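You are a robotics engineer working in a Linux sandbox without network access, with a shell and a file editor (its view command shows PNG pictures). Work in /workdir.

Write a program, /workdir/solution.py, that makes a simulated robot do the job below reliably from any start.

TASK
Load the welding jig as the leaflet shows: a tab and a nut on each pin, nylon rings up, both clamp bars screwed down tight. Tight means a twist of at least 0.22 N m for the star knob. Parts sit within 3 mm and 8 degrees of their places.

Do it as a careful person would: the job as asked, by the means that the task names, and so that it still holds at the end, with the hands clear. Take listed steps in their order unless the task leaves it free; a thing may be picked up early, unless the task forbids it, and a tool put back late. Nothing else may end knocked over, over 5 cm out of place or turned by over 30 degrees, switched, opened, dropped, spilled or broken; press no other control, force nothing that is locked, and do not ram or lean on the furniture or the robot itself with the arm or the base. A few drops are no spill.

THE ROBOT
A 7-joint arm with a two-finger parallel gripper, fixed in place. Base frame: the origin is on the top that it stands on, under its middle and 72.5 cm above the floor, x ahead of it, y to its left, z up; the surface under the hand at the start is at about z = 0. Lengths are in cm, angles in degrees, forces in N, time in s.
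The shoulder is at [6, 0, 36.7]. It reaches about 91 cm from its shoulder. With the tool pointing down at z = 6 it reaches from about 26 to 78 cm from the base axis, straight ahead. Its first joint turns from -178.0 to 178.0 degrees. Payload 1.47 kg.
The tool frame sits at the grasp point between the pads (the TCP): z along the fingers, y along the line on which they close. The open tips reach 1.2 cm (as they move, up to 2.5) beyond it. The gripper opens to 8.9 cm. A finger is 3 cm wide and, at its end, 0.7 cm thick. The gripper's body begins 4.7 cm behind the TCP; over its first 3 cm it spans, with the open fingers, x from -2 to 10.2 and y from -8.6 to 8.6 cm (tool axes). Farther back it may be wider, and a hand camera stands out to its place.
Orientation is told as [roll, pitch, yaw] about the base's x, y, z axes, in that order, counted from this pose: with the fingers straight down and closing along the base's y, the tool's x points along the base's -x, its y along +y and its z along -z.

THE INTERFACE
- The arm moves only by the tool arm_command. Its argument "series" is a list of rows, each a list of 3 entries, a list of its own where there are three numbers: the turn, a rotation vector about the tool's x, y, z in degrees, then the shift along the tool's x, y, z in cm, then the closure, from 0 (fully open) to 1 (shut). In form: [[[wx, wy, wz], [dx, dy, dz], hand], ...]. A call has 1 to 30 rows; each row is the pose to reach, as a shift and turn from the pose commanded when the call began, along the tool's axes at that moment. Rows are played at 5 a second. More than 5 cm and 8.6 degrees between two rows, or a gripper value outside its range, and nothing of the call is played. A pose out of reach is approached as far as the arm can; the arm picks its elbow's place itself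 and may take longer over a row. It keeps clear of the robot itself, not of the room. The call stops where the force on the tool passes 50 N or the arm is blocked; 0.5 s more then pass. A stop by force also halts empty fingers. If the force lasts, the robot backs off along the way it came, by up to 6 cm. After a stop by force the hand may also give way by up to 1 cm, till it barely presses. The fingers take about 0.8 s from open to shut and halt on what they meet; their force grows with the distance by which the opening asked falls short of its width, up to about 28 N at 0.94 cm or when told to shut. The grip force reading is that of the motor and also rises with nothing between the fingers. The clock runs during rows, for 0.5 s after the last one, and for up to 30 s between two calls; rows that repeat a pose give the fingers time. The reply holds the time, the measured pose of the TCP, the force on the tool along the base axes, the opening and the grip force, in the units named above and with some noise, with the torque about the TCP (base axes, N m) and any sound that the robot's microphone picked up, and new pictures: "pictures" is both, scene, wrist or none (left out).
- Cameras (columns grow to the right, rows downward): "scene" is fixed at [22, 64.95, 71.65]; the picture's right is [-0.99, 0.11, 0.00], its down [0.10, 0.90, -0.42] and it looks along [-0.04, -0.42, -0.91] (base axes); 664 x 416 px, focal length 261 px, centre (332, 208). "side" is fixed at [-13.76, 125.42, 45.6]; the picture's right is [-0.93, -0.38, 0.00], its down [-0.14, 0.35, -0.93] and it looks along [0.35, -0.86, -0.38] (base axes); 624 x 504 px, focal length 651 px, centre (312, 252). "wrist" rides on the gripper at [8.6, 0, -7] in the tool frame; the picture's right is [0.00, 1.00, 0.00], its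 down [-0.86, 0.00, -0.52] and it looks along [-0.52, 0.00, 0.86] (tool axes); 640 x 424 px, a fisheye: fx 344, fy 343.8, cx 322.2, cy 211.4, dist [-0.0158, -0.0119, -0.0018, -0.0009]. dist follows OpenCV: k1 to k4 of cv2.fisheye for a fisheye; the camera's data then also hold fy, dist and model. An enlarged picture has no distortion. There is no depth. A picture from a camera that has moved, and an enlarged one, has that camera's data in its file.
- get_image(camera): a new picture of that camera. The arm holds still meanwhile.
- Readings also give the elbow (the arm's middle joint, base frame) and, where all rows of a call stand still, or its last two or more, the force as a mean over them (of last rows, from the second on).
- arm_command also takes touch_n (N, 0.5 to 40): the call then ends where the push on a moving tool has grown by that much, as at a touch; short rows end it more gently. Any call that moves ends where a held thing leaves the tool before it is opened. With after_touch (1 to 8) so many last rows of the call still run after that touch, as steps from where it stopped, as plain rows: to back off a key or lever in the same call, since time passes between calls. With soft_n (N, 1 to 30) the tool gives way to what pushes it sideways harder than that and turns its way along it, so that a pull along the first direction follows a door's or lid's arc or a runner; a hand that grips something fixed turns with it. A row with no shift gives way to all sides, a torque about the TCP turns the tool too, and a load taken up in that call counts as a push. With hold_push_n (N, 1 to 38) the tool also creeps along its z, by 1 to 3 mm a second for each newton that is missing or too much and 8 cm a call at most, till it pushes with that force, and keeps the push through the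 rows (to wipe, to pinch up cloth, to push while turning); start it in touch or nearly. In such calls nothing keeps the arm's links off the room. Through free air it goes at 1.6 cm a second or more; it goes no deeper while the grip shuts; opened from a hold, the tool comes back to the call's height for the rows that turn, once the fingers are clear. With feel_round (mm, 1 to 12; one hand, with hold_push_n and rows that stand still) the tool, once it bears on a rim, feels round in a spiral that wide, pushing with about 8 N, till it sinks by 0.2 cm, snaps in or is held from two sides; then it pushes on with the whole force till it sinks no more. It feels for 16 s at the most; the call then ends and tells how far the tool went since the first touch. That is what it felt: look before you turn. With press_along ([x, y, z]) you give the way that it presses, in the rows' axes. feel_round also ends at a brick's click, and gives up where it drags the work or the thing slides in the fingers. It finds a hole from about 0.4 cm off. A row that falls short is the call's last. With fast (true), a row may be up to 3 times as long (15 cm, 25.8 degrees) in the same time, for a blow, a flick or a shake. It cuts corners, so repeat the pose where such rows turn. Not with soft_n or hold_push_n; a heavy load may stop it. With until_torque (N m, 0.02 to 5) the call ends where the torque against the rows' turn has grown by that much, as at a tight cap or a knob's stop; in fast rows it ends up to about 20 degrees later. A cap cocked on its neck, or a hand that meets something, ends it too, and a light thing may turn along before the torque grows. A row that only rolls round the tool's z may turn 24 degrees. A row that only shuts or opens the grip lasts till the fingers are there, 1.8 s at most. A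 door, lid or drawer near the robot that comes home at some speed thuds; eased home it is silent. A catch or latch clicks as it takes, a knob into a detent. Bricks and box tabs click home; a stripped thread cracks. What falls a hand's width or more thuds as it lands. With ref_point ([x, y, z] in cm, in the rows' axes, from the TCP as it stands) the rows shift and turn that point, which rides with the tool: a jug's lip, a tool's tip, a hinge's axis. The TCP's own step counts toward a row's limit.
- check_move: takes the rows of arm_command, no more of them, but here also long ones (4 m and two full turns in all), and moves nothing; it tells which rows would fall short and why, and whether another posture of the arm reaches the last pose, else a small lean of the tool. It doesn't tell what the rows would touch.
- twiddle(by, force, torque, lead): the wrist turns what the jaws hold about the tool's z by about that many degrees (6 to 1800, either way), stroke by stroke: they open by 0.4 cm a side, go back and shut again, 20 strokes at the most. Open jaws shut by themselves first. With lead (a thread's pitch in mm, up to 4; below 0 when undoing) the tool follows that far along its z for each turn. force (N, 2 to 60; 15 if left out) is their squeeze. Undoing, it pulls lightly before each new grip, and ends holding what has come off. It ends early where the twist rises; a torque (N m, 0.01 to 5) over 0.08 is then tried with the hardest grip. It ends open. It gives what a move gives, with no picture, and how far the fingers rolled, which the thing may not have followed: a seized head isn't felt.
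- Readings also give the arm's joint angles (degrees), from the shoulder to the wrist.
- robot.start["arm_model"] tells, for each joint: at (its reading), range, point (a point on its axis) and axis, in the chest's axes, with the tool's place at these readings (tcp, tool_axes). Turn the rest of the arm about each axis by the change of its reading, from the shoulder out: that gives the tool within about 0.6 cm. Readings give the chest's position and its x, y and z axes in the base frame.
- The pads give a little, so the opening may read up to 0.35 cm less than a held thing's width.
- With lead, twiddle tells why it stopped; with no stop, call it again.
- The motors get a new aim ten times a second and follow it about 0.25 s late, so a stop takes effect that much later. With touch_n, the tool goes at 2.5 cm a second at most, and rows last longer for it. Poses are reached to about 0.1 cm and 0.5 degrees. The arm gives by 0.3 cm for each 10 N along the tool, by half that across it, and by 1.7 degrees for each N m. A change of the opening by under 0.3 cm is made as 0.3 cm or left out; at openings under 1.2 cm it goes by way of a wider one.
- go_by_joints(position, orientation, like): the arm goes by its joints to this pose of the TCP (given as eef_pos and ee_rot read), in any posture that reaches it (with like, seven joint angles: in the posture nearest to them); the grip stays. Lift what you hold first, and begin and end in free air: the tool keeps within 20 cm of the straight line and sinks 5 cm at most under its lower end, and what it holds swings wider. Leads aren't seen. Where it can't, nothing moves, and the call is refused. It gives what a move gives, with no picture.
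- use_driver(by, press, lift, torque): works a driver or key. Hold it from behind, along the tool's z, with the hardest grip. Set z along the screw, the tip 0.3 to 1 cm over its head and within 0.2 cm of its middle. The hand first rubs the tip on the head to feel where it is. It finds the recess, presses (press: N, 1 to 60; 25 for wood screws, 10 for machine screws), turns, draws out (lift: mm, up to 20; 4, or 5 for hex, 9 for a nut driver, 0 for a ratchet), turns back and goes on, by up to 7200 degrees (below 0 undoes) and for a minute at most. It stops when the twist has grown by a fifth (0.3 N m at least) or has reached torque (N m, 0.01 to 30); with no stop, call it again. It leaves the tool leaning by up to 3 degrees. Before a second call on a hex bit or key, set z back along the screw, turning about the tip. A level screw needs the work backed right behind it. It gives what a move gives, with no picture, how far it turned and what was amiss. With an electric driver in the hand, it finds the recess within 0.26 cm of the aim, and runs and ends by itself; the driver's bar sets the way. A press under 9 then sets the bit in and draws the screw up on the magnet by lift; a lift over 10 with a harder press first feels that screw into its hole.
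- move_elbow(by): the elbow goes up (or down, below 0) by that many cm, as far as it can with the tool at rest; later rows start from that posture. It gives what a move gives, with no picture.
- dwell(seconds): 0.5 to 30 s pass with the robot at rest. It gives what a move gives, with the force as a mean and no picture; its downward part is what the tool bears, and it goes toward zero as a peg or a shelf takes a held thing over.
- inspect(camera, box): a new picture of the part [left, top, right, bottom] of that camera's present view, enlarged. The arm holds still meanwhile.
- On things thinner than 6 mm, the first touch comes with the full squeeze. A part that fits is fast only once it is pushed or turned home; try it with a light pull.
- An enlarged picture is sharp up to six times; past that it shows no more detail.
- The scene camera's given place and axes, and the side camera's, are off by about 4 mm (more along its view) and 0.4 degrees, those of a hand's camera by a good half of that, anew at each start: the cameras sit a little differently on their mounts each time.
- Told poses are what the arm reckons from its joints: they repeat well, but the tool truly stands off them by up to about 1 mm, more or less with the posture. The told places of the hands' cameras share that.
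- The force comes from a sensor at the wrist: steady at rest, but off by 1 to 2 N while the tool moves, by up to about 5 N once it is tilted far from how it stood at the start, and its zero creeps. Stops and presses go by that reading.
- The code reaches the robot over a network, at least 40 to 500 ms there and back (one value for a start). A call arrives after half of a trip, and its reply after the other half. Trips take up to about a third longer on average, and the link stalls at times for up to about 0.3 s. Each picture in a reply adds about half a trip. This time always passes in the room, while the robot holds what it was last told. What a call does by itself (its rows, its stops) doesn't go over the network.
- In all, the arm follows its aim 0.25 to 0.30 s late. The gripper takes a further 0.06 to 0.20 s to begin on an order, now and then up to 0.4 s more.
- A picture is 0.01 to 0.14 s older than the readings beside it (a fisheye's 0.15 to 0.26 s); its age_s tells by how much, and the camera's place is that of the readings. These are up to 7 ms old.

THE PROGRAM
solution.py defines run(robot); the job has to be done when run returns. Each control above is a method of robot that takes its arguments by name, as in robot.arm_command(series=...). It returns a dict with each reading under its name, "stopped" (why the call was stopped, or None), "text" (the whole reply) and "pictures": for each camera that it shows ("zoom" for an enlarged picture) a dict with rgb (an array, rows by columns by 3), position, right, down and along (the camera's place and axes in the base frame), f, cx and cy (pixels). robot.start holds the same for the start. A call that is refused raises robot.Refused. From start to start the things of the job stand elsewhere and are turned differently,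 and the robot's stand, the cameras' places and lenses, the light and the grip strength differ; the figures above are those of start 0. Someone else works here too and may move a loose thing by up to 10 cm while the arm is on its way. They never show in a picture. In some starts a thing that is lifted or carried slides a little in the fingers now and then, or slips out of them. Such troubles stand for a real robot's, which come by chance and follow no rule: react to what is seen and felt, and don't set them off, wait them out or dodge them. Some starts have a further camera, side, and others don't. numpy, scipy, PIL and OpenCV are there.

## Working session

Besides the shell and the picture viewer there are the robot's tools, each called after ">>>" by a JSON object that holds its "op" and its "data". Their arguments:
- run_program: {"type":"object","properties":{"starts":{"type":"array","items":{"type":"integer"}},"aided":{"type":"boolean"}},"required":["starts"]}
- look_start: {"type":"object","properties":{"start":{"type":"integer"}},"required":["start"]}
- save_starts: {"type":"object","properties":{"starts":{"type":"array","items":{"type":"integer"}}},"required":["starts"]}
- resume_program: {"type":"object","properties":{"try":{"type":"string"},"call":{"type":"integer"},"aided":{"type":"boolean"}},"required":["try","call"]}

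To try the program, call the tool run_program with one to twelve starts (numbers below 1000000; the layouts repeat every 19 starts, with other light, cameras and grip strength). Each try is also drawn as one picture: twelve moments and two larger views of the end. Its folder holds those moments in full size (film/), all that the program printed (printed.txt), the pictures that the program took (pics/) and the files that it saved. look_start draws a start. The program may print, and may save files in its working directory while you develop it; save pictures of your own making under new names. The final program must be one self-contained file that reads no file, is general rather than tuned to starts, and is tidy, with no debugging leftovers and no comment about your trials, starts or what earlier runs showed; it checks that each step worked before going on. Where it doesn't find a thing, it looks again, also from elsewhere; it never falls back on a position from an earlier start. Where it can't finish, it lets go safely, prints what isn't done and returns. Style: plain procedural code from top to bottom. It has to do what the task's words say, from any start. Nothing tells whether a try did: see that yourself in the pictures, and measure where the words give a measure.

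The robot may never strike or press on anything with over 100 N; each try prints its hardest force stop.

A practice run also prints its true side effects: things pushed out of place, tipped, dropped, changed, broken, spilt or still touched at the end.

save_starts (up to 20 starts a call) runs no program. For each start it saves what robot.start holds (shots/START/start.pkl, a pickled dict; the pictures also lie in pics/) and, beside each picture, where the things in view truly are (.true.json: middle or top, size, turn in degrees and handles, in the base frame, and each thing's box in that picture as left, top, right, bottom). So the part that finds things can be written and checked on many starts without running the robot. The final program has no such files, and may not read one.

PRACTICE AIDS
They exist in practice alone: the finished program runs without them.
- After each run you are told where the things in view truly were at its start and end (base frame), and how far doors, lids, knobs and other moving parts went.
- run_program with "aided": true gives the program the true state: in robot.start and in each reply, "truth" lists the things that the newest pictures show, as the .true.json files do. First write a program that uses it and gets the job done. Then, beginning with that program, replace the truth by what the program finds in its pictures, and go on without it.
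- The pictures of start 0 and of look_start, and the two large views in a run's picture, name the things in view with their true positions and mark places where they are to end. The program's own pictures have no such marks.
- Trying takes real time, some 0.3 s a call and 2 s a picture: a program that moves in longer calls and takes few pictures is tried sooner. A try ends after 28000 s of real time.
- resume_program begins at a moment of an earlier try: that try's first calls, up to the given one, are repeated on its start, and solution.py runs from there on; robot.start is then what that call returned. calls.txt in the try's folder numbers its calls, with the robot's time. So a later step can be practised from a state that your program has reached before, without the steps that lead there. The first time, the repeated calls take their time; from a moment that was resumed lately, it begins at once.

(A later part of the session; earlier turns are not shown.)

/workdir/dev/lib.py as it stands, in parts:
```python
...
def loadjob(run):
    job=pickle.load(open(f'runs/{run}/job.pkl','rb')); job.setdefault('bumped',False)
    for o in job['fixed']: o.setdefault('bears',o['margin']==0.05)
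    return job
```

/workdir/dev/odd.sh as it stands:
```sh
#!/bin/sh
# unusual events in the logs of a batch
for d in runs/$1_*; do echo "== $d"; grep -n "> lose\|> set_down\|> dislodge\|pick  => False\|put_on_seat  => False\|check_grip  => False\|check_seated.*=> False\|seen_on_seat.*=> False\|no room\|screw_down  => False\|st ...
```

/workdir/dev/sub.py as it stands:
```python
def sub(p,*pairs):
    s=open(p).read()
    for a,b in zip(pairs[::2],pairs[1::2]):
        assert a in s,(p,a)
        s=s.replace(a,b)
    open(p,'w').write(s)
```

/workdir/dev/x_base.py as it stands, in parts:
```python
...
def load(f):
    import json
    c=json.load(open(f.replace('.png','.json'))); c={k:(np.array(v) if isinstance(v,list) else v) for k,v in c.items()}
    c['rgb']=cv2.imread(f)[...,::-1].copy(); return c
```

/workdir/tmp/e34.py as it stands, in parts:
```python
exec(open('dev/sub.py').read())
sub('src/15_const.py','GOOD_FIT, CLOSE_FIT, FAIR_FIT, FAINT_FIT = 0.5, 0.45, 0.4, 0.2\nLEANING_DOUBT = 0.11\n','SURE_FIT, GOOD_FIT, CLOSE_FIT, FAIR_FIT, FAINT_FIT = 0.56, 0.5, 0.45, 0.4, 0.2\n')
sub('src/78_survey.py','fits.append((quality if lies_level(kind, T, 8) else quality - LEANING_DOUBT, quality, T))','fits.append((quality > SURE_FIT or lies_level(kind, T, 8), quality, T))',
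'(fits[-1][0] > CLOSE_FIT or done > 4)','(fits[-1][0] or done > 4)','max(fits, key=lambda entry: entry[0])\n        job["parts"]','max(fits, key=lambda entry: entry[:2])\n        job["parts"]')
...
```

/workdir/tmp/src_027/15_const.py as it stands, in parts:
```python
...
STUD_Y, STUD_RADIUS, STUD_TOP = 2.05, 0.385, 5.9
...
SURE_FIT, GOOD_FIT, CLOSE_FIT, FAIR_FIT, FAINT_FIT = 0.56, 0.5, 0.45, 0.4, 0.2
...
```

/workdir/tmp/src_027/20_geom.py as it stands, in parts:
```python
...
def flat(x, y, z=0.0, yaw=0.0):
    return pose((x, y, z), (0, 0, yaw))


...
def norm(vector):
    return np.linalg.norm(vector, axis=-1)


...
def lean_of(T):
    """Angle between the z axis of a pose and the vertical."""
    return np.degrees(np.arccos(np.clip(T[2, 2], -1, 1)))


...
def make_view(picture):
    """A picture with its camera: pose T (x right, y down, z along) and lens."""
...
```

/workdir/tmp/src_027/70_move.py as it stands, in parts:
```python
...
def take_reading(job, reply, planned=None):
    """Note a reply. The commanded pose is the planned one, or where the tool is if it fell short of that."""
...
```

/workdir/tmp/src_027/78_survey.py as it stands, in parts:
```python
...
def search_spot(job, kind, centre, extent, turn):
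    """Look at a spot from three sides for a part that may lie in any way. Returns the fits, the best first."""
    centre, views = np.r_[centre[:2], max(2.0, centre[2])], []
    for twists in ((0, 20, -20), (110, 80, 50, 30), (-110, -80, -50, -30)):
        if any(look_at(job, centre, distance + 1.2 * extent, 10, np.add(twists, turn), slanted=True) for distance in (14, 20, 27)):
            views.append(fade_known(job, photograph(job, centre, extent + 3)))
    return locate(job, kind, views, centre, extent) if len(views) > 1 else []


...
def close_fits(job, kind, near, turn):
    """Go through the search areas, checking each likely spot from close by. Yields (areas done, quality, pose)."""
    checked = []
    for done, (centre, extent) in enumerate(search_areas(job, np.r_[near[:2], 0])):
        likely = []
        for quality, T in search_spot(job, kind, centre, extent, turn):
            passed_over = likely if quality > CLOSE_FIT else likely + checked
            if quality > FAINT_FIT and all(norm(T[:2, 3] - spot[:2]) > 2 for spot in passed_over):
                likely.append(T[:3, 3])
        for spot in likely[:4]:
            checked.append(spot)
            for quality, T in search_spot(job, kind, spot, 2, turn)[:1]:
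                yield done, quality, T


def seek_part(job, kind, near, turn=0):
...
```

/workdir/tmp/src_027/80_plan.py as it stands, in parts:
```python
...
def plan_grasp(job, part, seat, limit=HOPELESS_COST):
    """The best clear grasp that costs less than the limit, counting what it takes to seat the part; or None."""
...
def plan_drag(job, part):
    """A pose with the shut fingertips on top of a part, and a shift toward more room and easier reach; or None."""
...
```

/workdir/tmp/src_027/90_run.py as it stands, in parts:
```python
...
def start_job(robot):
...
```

```bash
cd /workdir && N=16 W=70 dev/odd.sh 028; for s in 23 31; do f=runs/028_start$s/log.txt; n=$(grep -n "50 N\|passed\|force on the tool" $f | grep -v "changed by" | head -1 | cut -d: -f1); echo "--- $s $n"; sed -n "$((n-12)),$((n+5))p" $f | sed -E 's/ M \[[^]]*\]//' | cut -c1-260; done
```

```text
== runs/028_start20
187 INJECTED DROP tab [-4.49  0.04  9.19];190 > lose <tab [64.37 37.76 2.30 lean 0.0]> [51.76 16.99  9.19];236 < seek_part  => True (24.8s);239 < put_on_seat  => False (24.9s);258 > set_down [45.38 10.65 3.10 lean 0.0];264 INJECTED DROP tab [-20.87  10.23   5.11];267 > lose <tab [75.55 32.87 2.30 lean 0.0]> [70.55 21.35  5.11];314 < seek_part  => True (15.1s);379 > set_down [39.72 5.00 3.10 lean 0.0];385 INJECTED DROP tab [-32.65  -4.09   6.1 ];388 > lose <tab [71.59 41.20 2.30 lean 0.0]> [68.76 39.81  6.1 ];439 < seek_part  => True (16.0s);459 > set_down [39.72 5.00 3.10 lean 0.0];537 INJECTED DROP nut [-12.46   0.07   6.91];540 > lose <nut [50.85 29.36 0.60 lean 0.0]> [57.42 22.6   6.91];982 < seek_part  => True (205.0s);
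== runs/028_start22
133 INJECTED DROP tab [-15.3   -0.1    7.12];136 > lose <tab [60.07 32.94 2.30 lean 0.0]> [52.18 24.72  7.12];183 < seek_part  => True (14.3s);186 < put_on_seat  => False (14.4s);202 < pick  => False ;445 < pick  => False ;467 INJECTED DROP nut [ 8.97 -4.4   5.6 ];470 > lose <nut [22.47 4.57 0.60 lean 0.0]> [31.96 10.62  5.6 ];517 < seek_part  => True (17.6s);520 < put_on_seat  => False (17.6s);537 > set_down [44.60 17.02 4.00 lean 0.0];695 . t543 [32.23 1.65 9.47 lean 0.9] w3.37 stopped in row 6: the arm ;697 < pick  => False ;764 INJECTED DROP bar [15.11  3.97  8.54];767 > lose <bar [28.59 -8.64 0.70 lean 0.0]> [33.53  0.35  8.54];835 < seek_part  => True (30.1s);
== runs/028_start23
181 INJECTED DROP tab [-29.84  -1.5    7.72];184 > lose <tab [63.68 -22.99 2.30 lean 0.0]> [ 63.72 -23.04   7.72];231 < seek_part  => True (15.1s);234 < put_on_seat  => False (15.2s);301 INJECTED DROP tab [ 4.5  -0.04  7.11];304 > lose <tab [69.27 -33.84 2.30 lean 0.0]> [ 29.39 -24.45   7.11];351 < seek_part  => True (24.8s);354 < put_on_seat  => False (24.9s);371 > set_down [29.38 -24.49 3.10 lean 0.0];502 INJECTED DROP nut [-4.41 -4.49  5.95];505 > lose <nut [27.62 -14.06 0.60 lean 0.0]> [ 38.3  -20.01   5.95];552 < seek_part  => True (18.3s);555 < put_on_seat  => False (18.3s);572 < pick  => False (2.8s);588 < pick  => False ;656 INJECTED DROP nut [21.77 -4.55  6.57];
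== runs/028_start27
176 INJECTED DROP tab [-7.94  0.71  8.95];179 > lose <tab [30.75 15.54 2.30 lean 0.0]> [25.15 -8.06  8.95];225 < seek_part  => True (25.0s);228 < put_on_seat  => False (25.1s);245 > set_down [24.43 -11.50 3.10 lean 0.0];510 > lose <nut [41.44 -21.33 0.60 lean 0.0]> [ 41.44 -21.33   0.6 ];600 < seek_part  => True (39.7s);602 < pick  => False (40.1s);716 INJECTED DROP bar [-8.44  1.99  7.95];719 > lose <bar [31.19 -42.58 0.70 lean 0.0]> [26.43 -7.55  7.95];787 < seek_part  => True (30.8s);790 < put_on_seat  => False (30.9s);865 INJECTED DROP bar [8.5  2.07 7.94];868 > lose <bar [27.93 -49.63 0.70 lean 0.0]> [ 26.48 -24.5    7.94];914 < seek_part  => True (8.2s);917 < put_on_seat  => False (8.5s);
== runs/028_start31
175 > lose <tab [69.26 34.82 2.30 lean 0.0]> [69.26 34.82  2.3 ];221 < seek_part  => True (15.2s);223 < pick  => False (15.9s);242 < pick  => False ;304 > set_down [45.31 17.83 3.10 lean 0.0];519 INJECTED DROP nut [10.37  3.49  8.89];522 > lose <nut [36.76 -15.30 0.60 lean 0.0]> [43.62 11.22  8.89];568 < seek_part  => True (17.8s);571 < put_on_seat  => False (18.0s);587 < pick  => False ;668 INJECTED DROP nut [12.38  1.74  6.8 ];671 > lose <nut [44.86 7.38 0.34 lean 0.0]> [40.96 11.03  6.8 ];806 < seek_part  => True (62.4s);809 < put_on_seat  => False (62.5s);825 < pick  => False (3.5s);847 < pick  => False (6.3s);
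== runs/028_start33
187 INJECTED DROP tab [-4.47  0.07  7.84];190 > lose <tab [13.82 32.58 2.30 lean 0.0]> [31.47 24.55  7.85];237 < seek_part  => True (25.3s);240 < put_on_seat  => False (25.4s);269 INJECTED DROP tab [-7.92  4.76  8.97];272 > lose <tab [5.35 23.80 2.30 lean 0.0]> [28.03 29.24  8.97];362 < seek_part  => True (29.9s);365 < put_on_seat  => False (30.1s);374 > lose <tab [25.40 34.91 0.30 lean 0.0]> [25.4  34.91  0.3 ];487 < seek_part  => True (44.5s);489 < pick  => False (44.9s);647 INJECTED DROP nut [-0.32  4.71  5.87];650 > lose <nut [41.49 35.68 0.60 lean 0.0]> [35.64 29.17  5.87];763 < seek_part  => True (47.2s);766 < put_on_seat  => False (47.2s);833 INJECTED DROP nut [32.63 -5.5   6.84];
--- 23 584
  < pick  => False (2.8s)
  > pick <nut [22.34 -16.94 0.60 | az 63.1 lean 0.0]> [46.38 -24.52 4.00 | az 179.9 lean 0.0]
    - plan_grasp <nut [22.34 -16.94 0.60 | az 63.1 lean 0.0]> [46.38 -24.52 4.00 | az 179.9 lean 0.0] => {tool: [22.34 -16.94 2.90 | az 3.1 lean 0.0], cost: 17.01, width: 1.64, grip: [0.00 0.00 2.30 | az -60.0 lean 0.0], square: True, spread: 1.64, opening: 2.
    > travel [22.34 -16.94 6.90 | az 3.1 lean 0.0] ([22.34 -16.94 2.90 | az 3.1 lean 0.0], [22.34 -16.94 2.90 | az 3.1 lean 0.0], [22.34 -16.94 6.90 | az 3.1 lean 0.0])
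      . t572 [22.36 -16.99 6.89 | az 3.1 lean 0.2] w2.40 F [-0.2, 0.4, -0.1] J [-47, 3, 0, 174, -4, 1, -45]  g0
    < travel  => True 
    * view66 f1728
    - fit_part view66 nut ([22.34 -16.94 0.60 | az 33.1 lean 0.0], [22.34 -16.94 0.60 | az 38.1 lean 0.0], [22.34 -16.94 0.60 | az 43.1 lean 0.0], [22.34 -16.94 0.60 | az 48.1 lean 0.0], [22.34 -16.94 0.60 | az 53.1 lean 0.0] ..12) 1.10 => ([22.40 -16.90 0.60 
    - look_again <nut [22.34 -16.94 0.60 | az 63.1 lean 0.0]> => True 
    - plan_grasp <nut [22.40 -16.90 0.60 | az 62.4 lean 0.0]> [46.38 -24.52 4.00 | az 179.9 lean 0.0] => {tool: [22.40 -16.90 2.90 | az 2.4 lean 0.0], cost: 16.05, width: 1.64, grip: [0.00 0.00 2.30 | az -60.0 lean 0.0], square: True, spread: 1.64, opening: 2.
    . t575 [22.45 -16.90 6.89 | az 2.3 lean 0.2] w2.40 F [-0.2, 0.5, -0.1] J [-46, 3, 0, 174, -4, 1, -44]  g0
    . t577 [22.40 -16.91 4.92 | az 2.3 lean 0.2] w2.40 F [-0.2, 0.4, -0.3] J [-44, 11, -2, 173, -5, -4, -44]  g0
    . t579 [22.48 -16.93 3.31 | az 2.4 lean 0.3] w2.36 F [-0.1, 0.8, 0.9] J [-43, 17, -3, 171, -4, -9, -44] stopped in row 6: the force on the tool passed its limit at 62 N (the readings are from after the stop); the commanded pose is now the measured one g0 K
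    . t580 [22.48 -16.94 3.43 | az 2.4 lean 0.2] w2.40 F [-0.2, 0.6, -0.3] J [-43, 17, -3, 171, -4, -9, -44]  g0
    . t582 [22.47 -16.94 3.42 | az 2.4 lean 0.2] w2.40 F [-0.2, 0.5, -0.2] J [-43, 17, -3, 171, -4, -9, -44]  g0
    . t583 [22.36 -16.88 6.92 | az 2.4 lean 0.3] w2.40 F [0.0, 0.4, -0.2] J [-46, 3, -1, 174, -5, 1, -44]  g0
  < pick  => False 
  > pick <nut [14.23 -36.45 0.60 | az 50.1 lean 0.0]> [46.38 -24.52 4.00 | az 179.9 lean 0.0]
--- 31 1101
  > pick <bar [18.82 -5.50 0.70 | az 97.7 lean 0.0]> [43.93 13.56 4.10 | az -135.0 lean 0.0]
    - plan_grasp <bar [18.82 -5.50 0.70 | az 97.7 lean 0.0]> [43.93 13.56 4.10 | az -135.0 lean 0.0] => {tool: [19.02 -5.79 3.36 | az -54.3 lean 35.0], cost: 127.10, width: 1.80, grip: [1.24 0.00 2.38 | az 180.0 lean 35.0], square: True, spread: 3.50, opening:
    > travel [20.65 -8.06 7.36 | az -54.3 lean 35.0] ([19.02 -5.79 3.36 | az -54.3 lean 35.0], [19.02 -5.79 3.36 | az -54.3 lean 35.0], [20.65 -8.06 7.36 | az -54.3 lean 35.0])
      . t975 [20.67 -8.17 7.54 | az -54.3 lean 34.9] w4.28 F [-0.4, 0.5, 0.7] J [-19, 11, -17, 159, 18, 45, 0]  g0
    < travel  => True 
    * view124 f610
    - fit_part view124 bar ([18.82 -5.50 0.70 | az 85.7 lean 0.0], [18.82 -5.50 0.70 | az 87.2 lean 0.0], [18.82 -5.50 0.70 | az 88.7 lean 0.0], [18.82 -5.50 0.70 | az 90.2 lean 0.0], [18.82 -5.50 0.70 | az 91.7 lean 0.0] ..17) 1.10 => ([18.87 -5.73 0.70 | az 
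    - look_again <bar [18.82 -5.50 0.70 | az 97.7 lean 0.0]> => True 
    - plan_grasp <bar [18.87 -5.73 0.70 | az 97.6 lean 0.0]> [43.93 13.56 4.10 | az -135.0 lean 0.0] => {tool: [19.07 -6.01 3.36 | az -54.4 lean 35.0], cost: 125.19, width: 1.80, grip: [1.24 0.00 2.38 | az -180.0 lean 35.0], square: True, spread: 3.50, opening
    . t978 [20.83 -8.37 7.56 | az -54.3 lean 34.9] w4.28 F [0.0, 0.7, 0.6] J [-19, 11, -17, 158, 18, 45, 0]  g0
    . t980 [19.94 -7.20 5.41 | az -54.3 lean 35.0] w4.28 F [-0.2, 0.0, 0.6] J [-19, 16, -14, 160, 23, 40, -3]  g0
    . t982 [19.08 -6.02 3.43 | az -54.7 lean 35.0] w4.28 F [0.0, 0.1, 0.7] J [-20, 20, -11, 161, 29, 35, -7]  g0
    . t984 [19.16 -6.13 3.60 | az -55.0 lean 34.9] w1.79 F [0.3, 0.0, 0.5] J [-20, 20, -11, 161, 28, 35, -6] stopped in row 2: the force on the tool passed its limit at 50 N (the readings are from after the stop); the commanded pose is now the measured one g28
    . t986 [20.67 -8.32 7.37 | az -54.5 lean 34.9] w1.79 F [-0.4, 0.0, -1.3] J [-19, 11, -17, 159, 18, 45, 0]  g28
    - still_held  => True 
  < pick  => True (4.2s)
  > put_on_seat [43.93 13.56 4.10 | az -135.0 lean 0.0]
    > travel [44.28 13.91 10.80 | az 44.4 lean 34.9] ([44.28 13.91 7.00 | az 44.4 lean 34.9])
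```

```bash
cd /workdir && f=runs/028_start20/log.txt; n=$(grep -n "^> fill bar" $f | tail -1 | cut -d: -f1); sed -n "$n,\$p" $f | grep "> pick\|< pick\|> lose\|seek_part  =>\|dislodge\|plan_drag\|INJECTED\|set_down\|put_on_seat  =>\|plan_grasp.*None\|straighten_arm  =>" | sed -E 's/ +/ /g; s/ \[[^]]*4.10[^]]*\]//' | cut -c1-130 | head -70
```

```text
 > pick <bar [31.64 -4.76 0.70 | az 16.2 lean 0.0]>
 < pick => True 
 INJECTED DROP bar [10.31 2.38 7.77]
 > lose <bar [31.68 -4.71 0.70 | az 16.3 lean 0.0]> [42.95 4.87 7.77]
 < seek_part => True (66.7s)
 < put_on_seat => False (66.8s)
 > pick <bar [30.96 -1.34 0.70 | az 82.1 lean 0.0]>
 > lose <bar [30.82 -2.27 0.70 | az 82.1 lean 0.0]> [30.89 -2.25 4.69]
 < straighten_arm => True 
 < seek_part => True (25.8s)
 < pick => False (26.7s)
 > pick <bar [23.25 -1.15 0.70 | az 77.0 lean 0.0]>
 > lose <bar [23.25 -1.15 0.70 | az 77.0 lean 0.0]> [23.25 -1.15 0.7 ]
 < straighten_arm => True 
 < straighten_arm => True 
 < straighten_arm => True 
 < straighten_arm => True 
 < seek_part => False (607.8s)
 < pick => False (608.2s)
 < straighten_arm => True 
 < straighten_arm => True 
 < straighten_arm => True 
 < seek_part => False (524.1s)
```

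View /workdir/runs/028_start20/film.png

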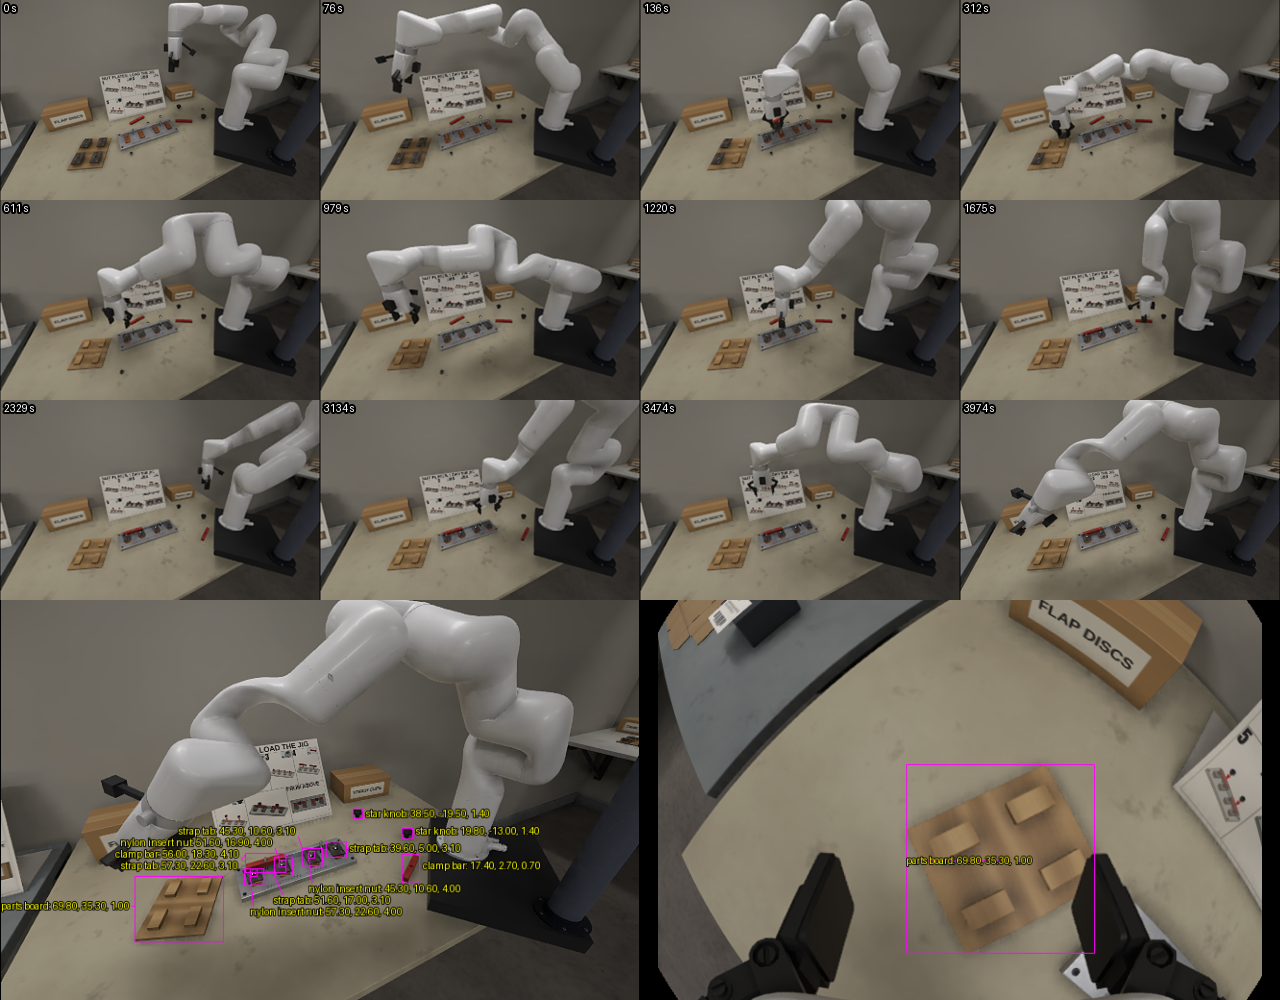

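```bash
cd /workdir && f=runs/028_start20/log.txt; n=$(grep -n "> pick <bar \[23.25" $f | cut -d: -f1); sed -n "$((n-75)),$((n+200))p" $f | grep "> pick\|> lose\|search_spot \|locate\|look_at  => False\|\* view\|look_again\|still_held" | sed -E 's/ +/ /g' | cut -c1-200 | head -70; sed -n "$n,$((n+12))p" $f | sed -E 's/ M \[[^]]*\]//' | cut -c1-200
```

```text
 * view188 f730
 - locate bar (view186, view187, view188) [30.89 -2.25 2. ] 4 => () (16.4s)
 < search_spot => () (17.0s)
 > search_spot bar [30.89 -2.25 0. ] 11 0
 * view189 f473
 * view190 f470
 * view191 f470
 - locate bar (view189, view190, view191) [30.89 -2.25 2. ] 11 => ((0.76, [23.23 -1.15 0.70 | az 77.1 lean 1.9]), (0.76, [23.23 -1.15 0.70 | az 77.1 lean 1.9]), (0.42, [23.13 -1.12 0.54 | az 77.2 lean
 < search_spot => ((0.76, [23.23 -1.15 0.70 | az 77.1 lean 1.9]), (0.76, [23.23 -1.15 0.70 | az 77.1 lean 1.9]), (0.42, [23.13 -1.12 0.54 | az 77.2 lean 84.2]), (0.42, [23.13 -1.12 0.54 | az 77.2 lean
 > search_spot bar [23.23 -1.15 0.7 ] 2 0
 < look_at => False 
 * view192 f1350
 * view193 f1025
 * view194 f1010
 - locate bar (view192, view193, view194) [23.23 -1.15 2. ] 2 => ((0.88, [23.25 -1.15 0.70 | az 77.0 lean 1.6]), (0.88, [23.25 -1.15 0.70 | az 77.0 lean 1.6]), (0.50, [22.95 -1.49 0.47 | az 77.0 lean 
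 < search_spot => ((0.88, [23.25 -1.15 0.70 | az 77.0 lean 1.6]), (0.88, [23.25 -1.15 0.70 | az 77.0 lean 1.6]), (0.50, [22.95 -1.49 0.47 | az 77.0 lean 92.1]), (0.22, [23.32 -1.63 0.69 | az 61.6 lean
 - still_held => False (25.8s)
 > pick <bar [23.25 -1.15 0.70 | az 77.0 lean 0.0]> [44.00 6.38 4.10 | az -135.0 lean 0.0]
 * view195 f553
 - look_again <bar [23.25 -1.15 0.70 | az 77.0 lean 0.0]> => False 
 > lose <bar [23.25 -1.15 0.70 | az 77.0 lean 0.0]> [23.25 -1.15 0.7 ]
 > search_spot bar [23.25 -1.15 0. ] 4 0
 * view196 f738
 * view197 f730
 * view198 f738
 - locate bar (view196, view197, view198) [23.25 -1.15 2. ] 4 => () (18.3s)
 < search_spot => () (20.4s)
 > search_spot bar [23.25 -1.15 0. ] 11 0
 * view199 f470
 * view200 f470
 * view201 f473
 - locate bar (view199, view200, view201) [23.25 -1.15 2. ] 11 => ((0.71, [17.54 2.65 0.72 | az 77.4 lean 0.1]), (0.71, [17.54 2.65 0.72 | az 77.4 lean 0.1]), (0.44, [17.79 2.48 1.03 | az 77.3 lean 94
 < search_spot => ((0.71, [17.54 2.65 0.72 | az 77.4 lean 0.1]), (0.71, [17.54 2.65 0.72 | az 77.4 lean 0.1]), (0.44, [17.79 2.48 1.03 | az 77.3 lean 94.7]), (0.19, [15.86 -2.15 0.58 | az 66.3 lean 6.
 > search_spot bar [17.54 2.65 0.72] 2 0
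 < look_at => False 
 < look_at => False 
 * view202 f1811
 < look_at => False 
 < look_at => False 
 < look_at => False 
 < look_at => False 
 < look_at => False 
 < look_at => False 
 < search_spot => () 
 > search_spot bar [ 34.56 -12.46 0. ] 11 0
 * view203 f473
 * view204 f470
 * view205 f470
 - locate bar (view203, view204, view205) [ 34.56 -12.46 2. ] 11 => () (30.9s)
 < search_spot => () (31.5s)
 > search_spot bar [34.56 10.17 0. ] 11 0
 * view206 f470
 * view207 f470
 * view208 f470
 - locate bar (view206, view207, view208) [34.56 10.17 2. ] 11 => () (30.1s)
 < search_spot => () (30.7s)
 > search_spot bar [ 11.93 -12.46 0. ] 11 0
 * view209 f470
 * view210 f470
 * view211 f470
 - locate bar (view209, view210, view211) [ 11.93 -12.46 2. ] 11 => ((0.45, [16.55 -1.36 0.55 | az 77.4 lean 0.9]), (0.43, [16.68 -0.76 0.61 | az 77.7 lean 0.8]), (0.43, [16.68 -0.76 0.61 | az 77.7 le
 < search_spot => ((0.45, [16.55 -1.36 0.55 | az 77.4 lean 0.9]), (0.43, [16.68 -0.76 0.61 | az 77.7 lean 0.8]), (0.43, [16.68 -0.76 0.61 | az 77.7 lean 0.8]), (0.43, [16.69 -0.76 0.62 | az 77.8 lean 
 > search_spot bar [16.55 -1.36 0.55] 2 0
 < look_at => False 
 < look_at => False 
 < look_at => False 
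 < look_at => False 
 < look_at => False 
 < look_at => False 
 < look_at => False 
  > pick <bar [23.25 -1.15 0.70 | az 77.0 lean 0.0]> [44.00 6.38 4.10 | az -135.0 lean 0.0]
    - plan_grasp <bar [23.25 -1.15 0.70 | az 77.0 lean 0.0]> [44.00 6.38 4.10 | az -135.0 lean 0.0] => {tool: [23.30 -0.94 3.17 | az -103.0 lean 10.0], cost: 18.54, width: 1.80, grip: [0.64 -0.00 2.40
    > travel [23.30 -0.94 7.17 | az -103.0 lean 10.0] ([23.30 -0.94 3.17 | az -103.0 lean 10.0], [23.30 -0.94 3.17 | az -103.0 lean 10.0], [23.30 -0.94 7.17 | az -103.0 lean 10.0])
      . t1948 [23.35 -0.89 7.08 | az -102.8 lean 10.3] w3.40 F [0.1, 0.4, -0.1] J [58, -25, -111, 176, -89, 15, 139]  g0
    < travel  => True 
    * view195 f553
    - fit_part view195 bar ([23.25 -1.15 0.70 | az 65.0 lean 0.0], [23.25 -1.15 0.70 | az 66.5 lean 0.0], [23.25 -1.15 0.70 | az 68.0 lean 0.0], [23.25 -1.15 0.70 | az 69.5 lean 0.0], [23.25 -1.15 0.7
    - look_again <bar [23.25 -1.15 0.70 | az 77.0 lean 0.0]> => False 
    > lose <bar [23.25 -1.15 0.70 | az 77.0 lean 0.0]> [23.25 -1.15  0.7 ]
      . t1952 [23.47 -0.94 10.08 | az -102.8 lean 10.3] w4.20 F [0.4, 0.3, -0.2] J [29, -71, -97, 181, -89, 64, 130]  g0
      > seek_part bar [23.25 -1.15  0.  ]
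        > search_spot bar [23.25 -1.15  0.  ] 4 0
          > look_at [23.25 -1.15  2.  ] 18.80 10 [  0  20 -20] slanted=True
```

```bash
cd /workdir && ls dev tmp/*.py | tr '\n' ' '; grep -l "loadjob\|job.pkl" tmp/*.py dev/*.py | tr '\n' ' '; echo; ls runs/024_start43 | head; tail -42 runs/024_start43/solution.py 2>/dev/null | cut -c1-220; awk '$0 ~ /19(3|4|5)[0-9]\./' runs/028_start20/calls.txt | head -20 | cut -c1-140
```

```text
tmp/cases.py tmp/e1.py tmp/e2.py tmp/e3.py tmp/e30.py tmp/e31.py tmp/e32.py tmp/e33.py tmp/e34.py tmp/e4.py tmp/final_022.py tmp/j.py tmp/j2.py tmp/q.py tmp/t.py tmp/t1.py tmp/t10.py tmp/t11.py tmp/t12.py tmp/t13.py tmp/t14.py tmp/t15.py tmp/t16.py tmp/t17.py tmp/t18.py tmp/t2.py tmp/t20.py tmp/t21.py tmp/t22.py tmp/t23.py tmp/t24.py tmp/t3.py tmp/t30.py tmp/t31.py tmp/t32.py tmp/t4.py tmp/t5.py tmp/t6.py tmp/t7.py tmp/t8.py tmp/t9.py tmp/v.py tmp/x.py tmp/x_survey.py  dev: brief.py build.sh collect.py hook.py inject.py lib.py mont.py odd.sh sub.py tail.py x_base.py x_exp.py tmp/j2.py tmp/t11.py tmp/t16.py tmp/t17.py tmp/t18.py tmp/t20.py tmp/t21.py tmp/t22.py tmp/t23.py dev/lib.py dev/tail.py 
calls.txt
film
film.png
job.pkl
log.txt
pics
printed.txt
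solution.py
v001.pkl
v002.pkl
    v = _photo(job, *a, **k); _D['n'] += 1; v['id'] = _D['n']
    _pk.dump({k: x for k, x in v.items() if k != 'rgb'} | {'png': cv2.imencode('.jpg', v['rgb'][..., ::-1], [cv2.IMWRITE_JPEG_QUALITY, 97])[1], 'tool': job['tool'], 'width': job['width'], 'jig': job['jig']}, open('v%03d.
    log('* view%d' % v['id'], 'f%.0f' % v['f'][0])
    return v

class _Spy:
    def __init__(self, robot): self.r = robot
    def __getattr__(self, n):
        f = getattr(self.r, n)
        if n != 'check_move': return f
        def g(**k):
            try: r = f(**k)
            except self.r.Refused as e:
                log('! check refused', str(e)[:200]); raise
            if 'fall short' in r['text']: log('! check', len(k['series']), r['text'][:260].replace('\n', ' '))
            return r
        return g
for _n in ('find_jig','survey','calibrate','straighten_arm','fill','pick','put_on_seat','set_down','tighten','lower_on_seat','home_in','lose','seek_part','search_spot','travel','look_at','find_leaflet','dislodge','screw_
for _n in ('locate','plan_grasp','look_again','check_grip','jig_correction','check_seated','find_cartons','plan_drag','place_board','fit_leaflet','fit_part','still_held'): _trace(_n)
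_run = run
def run(robot):
    try: _run(_Spy(robot))
    finally:
        j = _D.get('job')
        if j:
            _pk.dump({k: v for k, v in j.items() if k not in ('robot', 'reply', 'lens')}, open('job.pkl', 'wb'))
            print('clock', j['reply']['clock'], 'views', _D['n'])
_cg = check_grip
def check_grip(job):
    g = job['grip']; r = _cg(job); d = inverse(g) @ job['grip']; log('  grip change', (job['grip'] - g)[:3, 3], g[:3, :3] @ turn_of(d)); return r

import base64,zlib
def start_job(robot):
    job=_pk.loads(zlib.decompress(base64.b64decode('eJzVWXk8lNv/HxGSSmilPVI3VIgsnSMV4bqypNAywzATZsRMRVwqytQU5dG+iPa6UtpvdZ5um7qR9uWmolLaptx0S+L3zDyL70wM337f3+v3+z1/OJ7z/nw+5/1ZnnPOnJOqlZMymKV4kjELafsYYTg3GpP/244twqTdBeKY
    job['robot']=robot; job['opening']=5
    take_reading(job, robot.dwell(seconds=0.5))
    job['lens']=make_view(robot.get_image(camera='wrist')['pictures']['wrist'])
    return job
def load_jig(job):
    for kind,x in (('bar',8.5),):
        seat=job['jig']@flat(x,STUD_Y,SEAT_HEIGHT[kind])
        if fill(job,kind,seat) is None: return 'bar'
776 1930.8 s go_by_joints
777 1932.6 s go_by_joints
778 1933.0 s check_move
779 1937.8 s arm_command
780 1938.2 s inspect
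781 1941.8 s check_move
782 1942.1 s check_move
783 1942.5 s check_move
784 1948.0 s arm_command
785 1948.4 s inspect
786 1952.0 s arm_command
787 1952.8 s check_move
788 1953.3 s check_move
789 1953.6 s check_move
790 1956.2 s arm_command
791 1958.2 s go_by_joints
792 1959.9 s go_by_joints
```

```bash
cd /workdir && cat > tmp/e35.py <<'EOF'
exec(open('dev/sub.py').read())
sub('src/78_survey.py',
'''            passed_over = likely if quality > CLOSE_FIT else likely + checked
            if quality > FAINT_FIT and all(norm(T[:2, 3] - spot[:2]) > 2 for spot in passed_over):
                likely.append(T[:3, 3])
        for spot in likely[:4]:
            checked.append(spot)
            for quality, T in search_spot(job, kind, spot, 2, turn)[:1]:
                yield done, quality, T
''','''            passed_over = likely if quality > CLOSE_FIT else likely + checked
            if quality > FAINT_FIT and all(norm((T - other)[:2, 3]) > 2 for _, other in passed_over):
                likely.append((quality, T))
        for quality, T in likely[:4]:
            checked.append((quality, T))
            closer = search_spot(job, kind, T[:3, 3], 2, turn)
            if closer or quality > SURE_FIT:
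                yield (done, *closer[0]) if closer else (done, quality, T)
''',
'for distance in (14, 20, 27)):','for distance in (14, 20, 27, 36)):',
'checking each likely spot from close by. Yields','checking each likely spot from close by if possible. Yields')
EOF
python3 tmp/e35.py && cat > dev/resume.py <<'EOF'
# python3 dev/resume.py RUN 'python code for load_jig body' > tmp/x.py
import sys,pickle,zlib,base64
job=pickle.load(open(f'runs/{sys.argv[1]}/job.pkl','rb'))
exec(open('dev/lib.py').read())
if len(sys.argv)>3: exec(sys.argv[3])
print("import base64,zlib\ndef start_job(robot):\n    job=_pk.loads(zlib.decompress(base64.b64decode(%r)))"%base64.b64encode(zlib.compress(pickle.dumps(job))).decode())
print("""    job['robot']=robot
    take_reading(job, robot.dwell(seconds=0.5)); job['opening']=job['width']
    job['lens']=make_view(robot.get_image(camera='wrist')['pictures']['wrist'])
    return job
def load_jig(job):""")
print('\n'.join('    '+l for l in sys.argv[2].split('\n')))
EOF
python3 dev/resume.py 028_start20 "seek_part(job,'bar',np.array([23.25,-1.15,0]))
seat=job['jig']@flat(8.5,STUD_Y,SEAT_HEIGHT['bar'])
if fill(job,'bar',seat) is None: return 'bar'" "job['misses']=[]; print('#',[(p['kind'],p['seated']) for p in job['parts']])" > tmp/x.py; head -1 tmp/x.py; dev/build.sh tmp/x.py
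cat > tmp/t33.py <<'EOF'
exec(open('dev/lib.py').read())
job=loadjob('028_start20'); attainable=lambda *a: True
seat=job['jig']@flat(8.5,STUD_Y,4.1)
part={'kind':'bar','T':flat(17.54,2.65,0.7,77.4),'seated':False}
p=plan_grasp(job,part,seat); print(p and (p['tool'][:3,3],lean_of(p['tool']),p['cost'],p['direct'],p['spread']))
print(plan_drag(job,part))
EOF
timeout 300 python3 tmp/t33.py; for s in 23 31; do echo $s; awk -v s=$s '(s==23 && $2>574 && $2<581) || (s==31 && $2>979 && $2<987)' runs/028_start$s/calls.txt; done
```

```text
# [('tab', True), ('bar', True), ('knob', False), ('knob', False), ('nut', True), ('tab', True), ('tab', True), ('tab', True), ('nut', True), ('nut', True), ('nut', True)]
1875 solution.py
(array([18.45,  5.51,  3.33]), np.float64(140.00000000000003), np.float64(171.8834292294643), True, np.float64(3.501470181316732))
(array([[ 0.86,  0.22, -0.46, 17.71],
       [ 0.19, -0.98, -0.1 ,  2.65],
       [-0.47,  0.  , -0.88,  4.25],
       [ 0.  ,  0.  ,  0.  ,  1.  ]]), array([3.76, 1.37, 0.  ]))
23
272 575.0 s arm_command
273 576.7 s arm_command
274 578.9 s arm_command
275 580.2 s arm_command
31
521 980.3 s arm_command
522 982.4 s arm_command
523 983.6 s arm_command
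524 986.5 s arm_command
525 986.6 s check_move
```

>>> {"op": "resume_program", "data": {"try": "028_start20", "call": 786, "aided": true}}

```text
start 20: the program ran to its end; ended at 2122 s after 73 calls; force stops 0; side effects: none; picture: runs/029_start20/film.png
truly, at the start (base frame, cm): strap tab middle [71.5, 41.2, 2.3], turned -63.0 degrees; nylon insert nut middle [52.9, 5.2, 0.6], turned -45.0 degrees; strap tab middle [75.4, 32.9, 2.3], turned -68.0 degrees; nylon insert nut middle [47.9, -4.4, 0.6], turned 10.0 degrees; strap tab middle [64.3, 37.7, 2.3], turned -66.0 degrees; nylon insert nut middle [50.7, 29.3, 0.6], turned 46.0 degrees; strap tab middle [68.2, 29.4, 2.3], turned -62.0 degrees; nylon insert nut middle [21.0, -24.0, 0.6], turned 40.0 degrees; clamp bar middle [60.9, 5.0, 0.7], turned -116.0 degrees; clamp bar middle [31.5, -4.8, 0.7], turned 16.0 degrees; star knob middle [19.8, -13.0, 1.4], turned 29.0 degrees; star knob middle [38.5, -19.5, 1.4], turned 173.0 degrees; leaflet middle [69.4, -9.1, 13.3], turned -136.0 degrees
truly, at the end (base frame, cm): strap tab middle [39.6, 5.0, 3.1], turned -50.0 degrees; nylon insert nut middle [51.6, 16.9, 4.0], turned -16.0 degrees; strap tab middle [45.3, 10.6, 3.1], turned -45.0 degrees; nylon insert nut middle [45.3, 10.6, 4.0], turned 44.0 degrees; strap tab middle [51.6, 17.0, 3.1], turned -48.0 degrees; nylon insert nut middle [57.3, 22.6, 4.0], turned -75.0 degrees; strap tab middle [57.3, 22.6, 3.1], turned -45.0 degrees; nylon insert nut middle [39.6, 5.0, 4.0], turned 101.0 degrees; clamp bar middle [56.0, 18.3, 4.1], turned -135.0 degrees; clamp bar middle [43.8, 6.3, 4.1], turned -135.0 degrees; star knob middle [19.8, -13.0, 1.4], turned 29.0 degrees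; star knob middle [38.5, -19.5, 1.4], turned 173.0 degrees; leaflet middle [69.4, -9.1, 13.3], turned -136.0 degrees; parts board middle [69.8, 35.3, 1.0], turned -155.0 degrees
The jig is loaded and both knobs are tight.
clock 2121.6 views 14
```

```bash
cd /workdir; ls; wc -l src/*; cat dev/build.sh
```

```text
dev
lst.py
pics
runs
sheet.py
shots
solution.py
src
start0
tmp
   14 src/10_head.py
   48 src/15_const.py
  105 src/20_geom.py
  167 src/30_shapes.py
  131 src/40_fit.py
  161 src/50_find.py
  126 src/60_arm.py
  231 src/70_move.py
   69 src/75_jig.py
  183 src/78_survey.py
  200 src/80_plan.py
  312 src/85_act.py
   40 src/90_run.py
 1787 total
#!/bin/sh
cd /workdir
if [ "$1" = final ]; then cat src/*.py > solution.py; else cat src/*.py dev/hook.py dev/tail.py $1 > solution.py; fi
python3 -c "import ast;ast.parse(open('solution.py').read())" && wc -l solution.py
```

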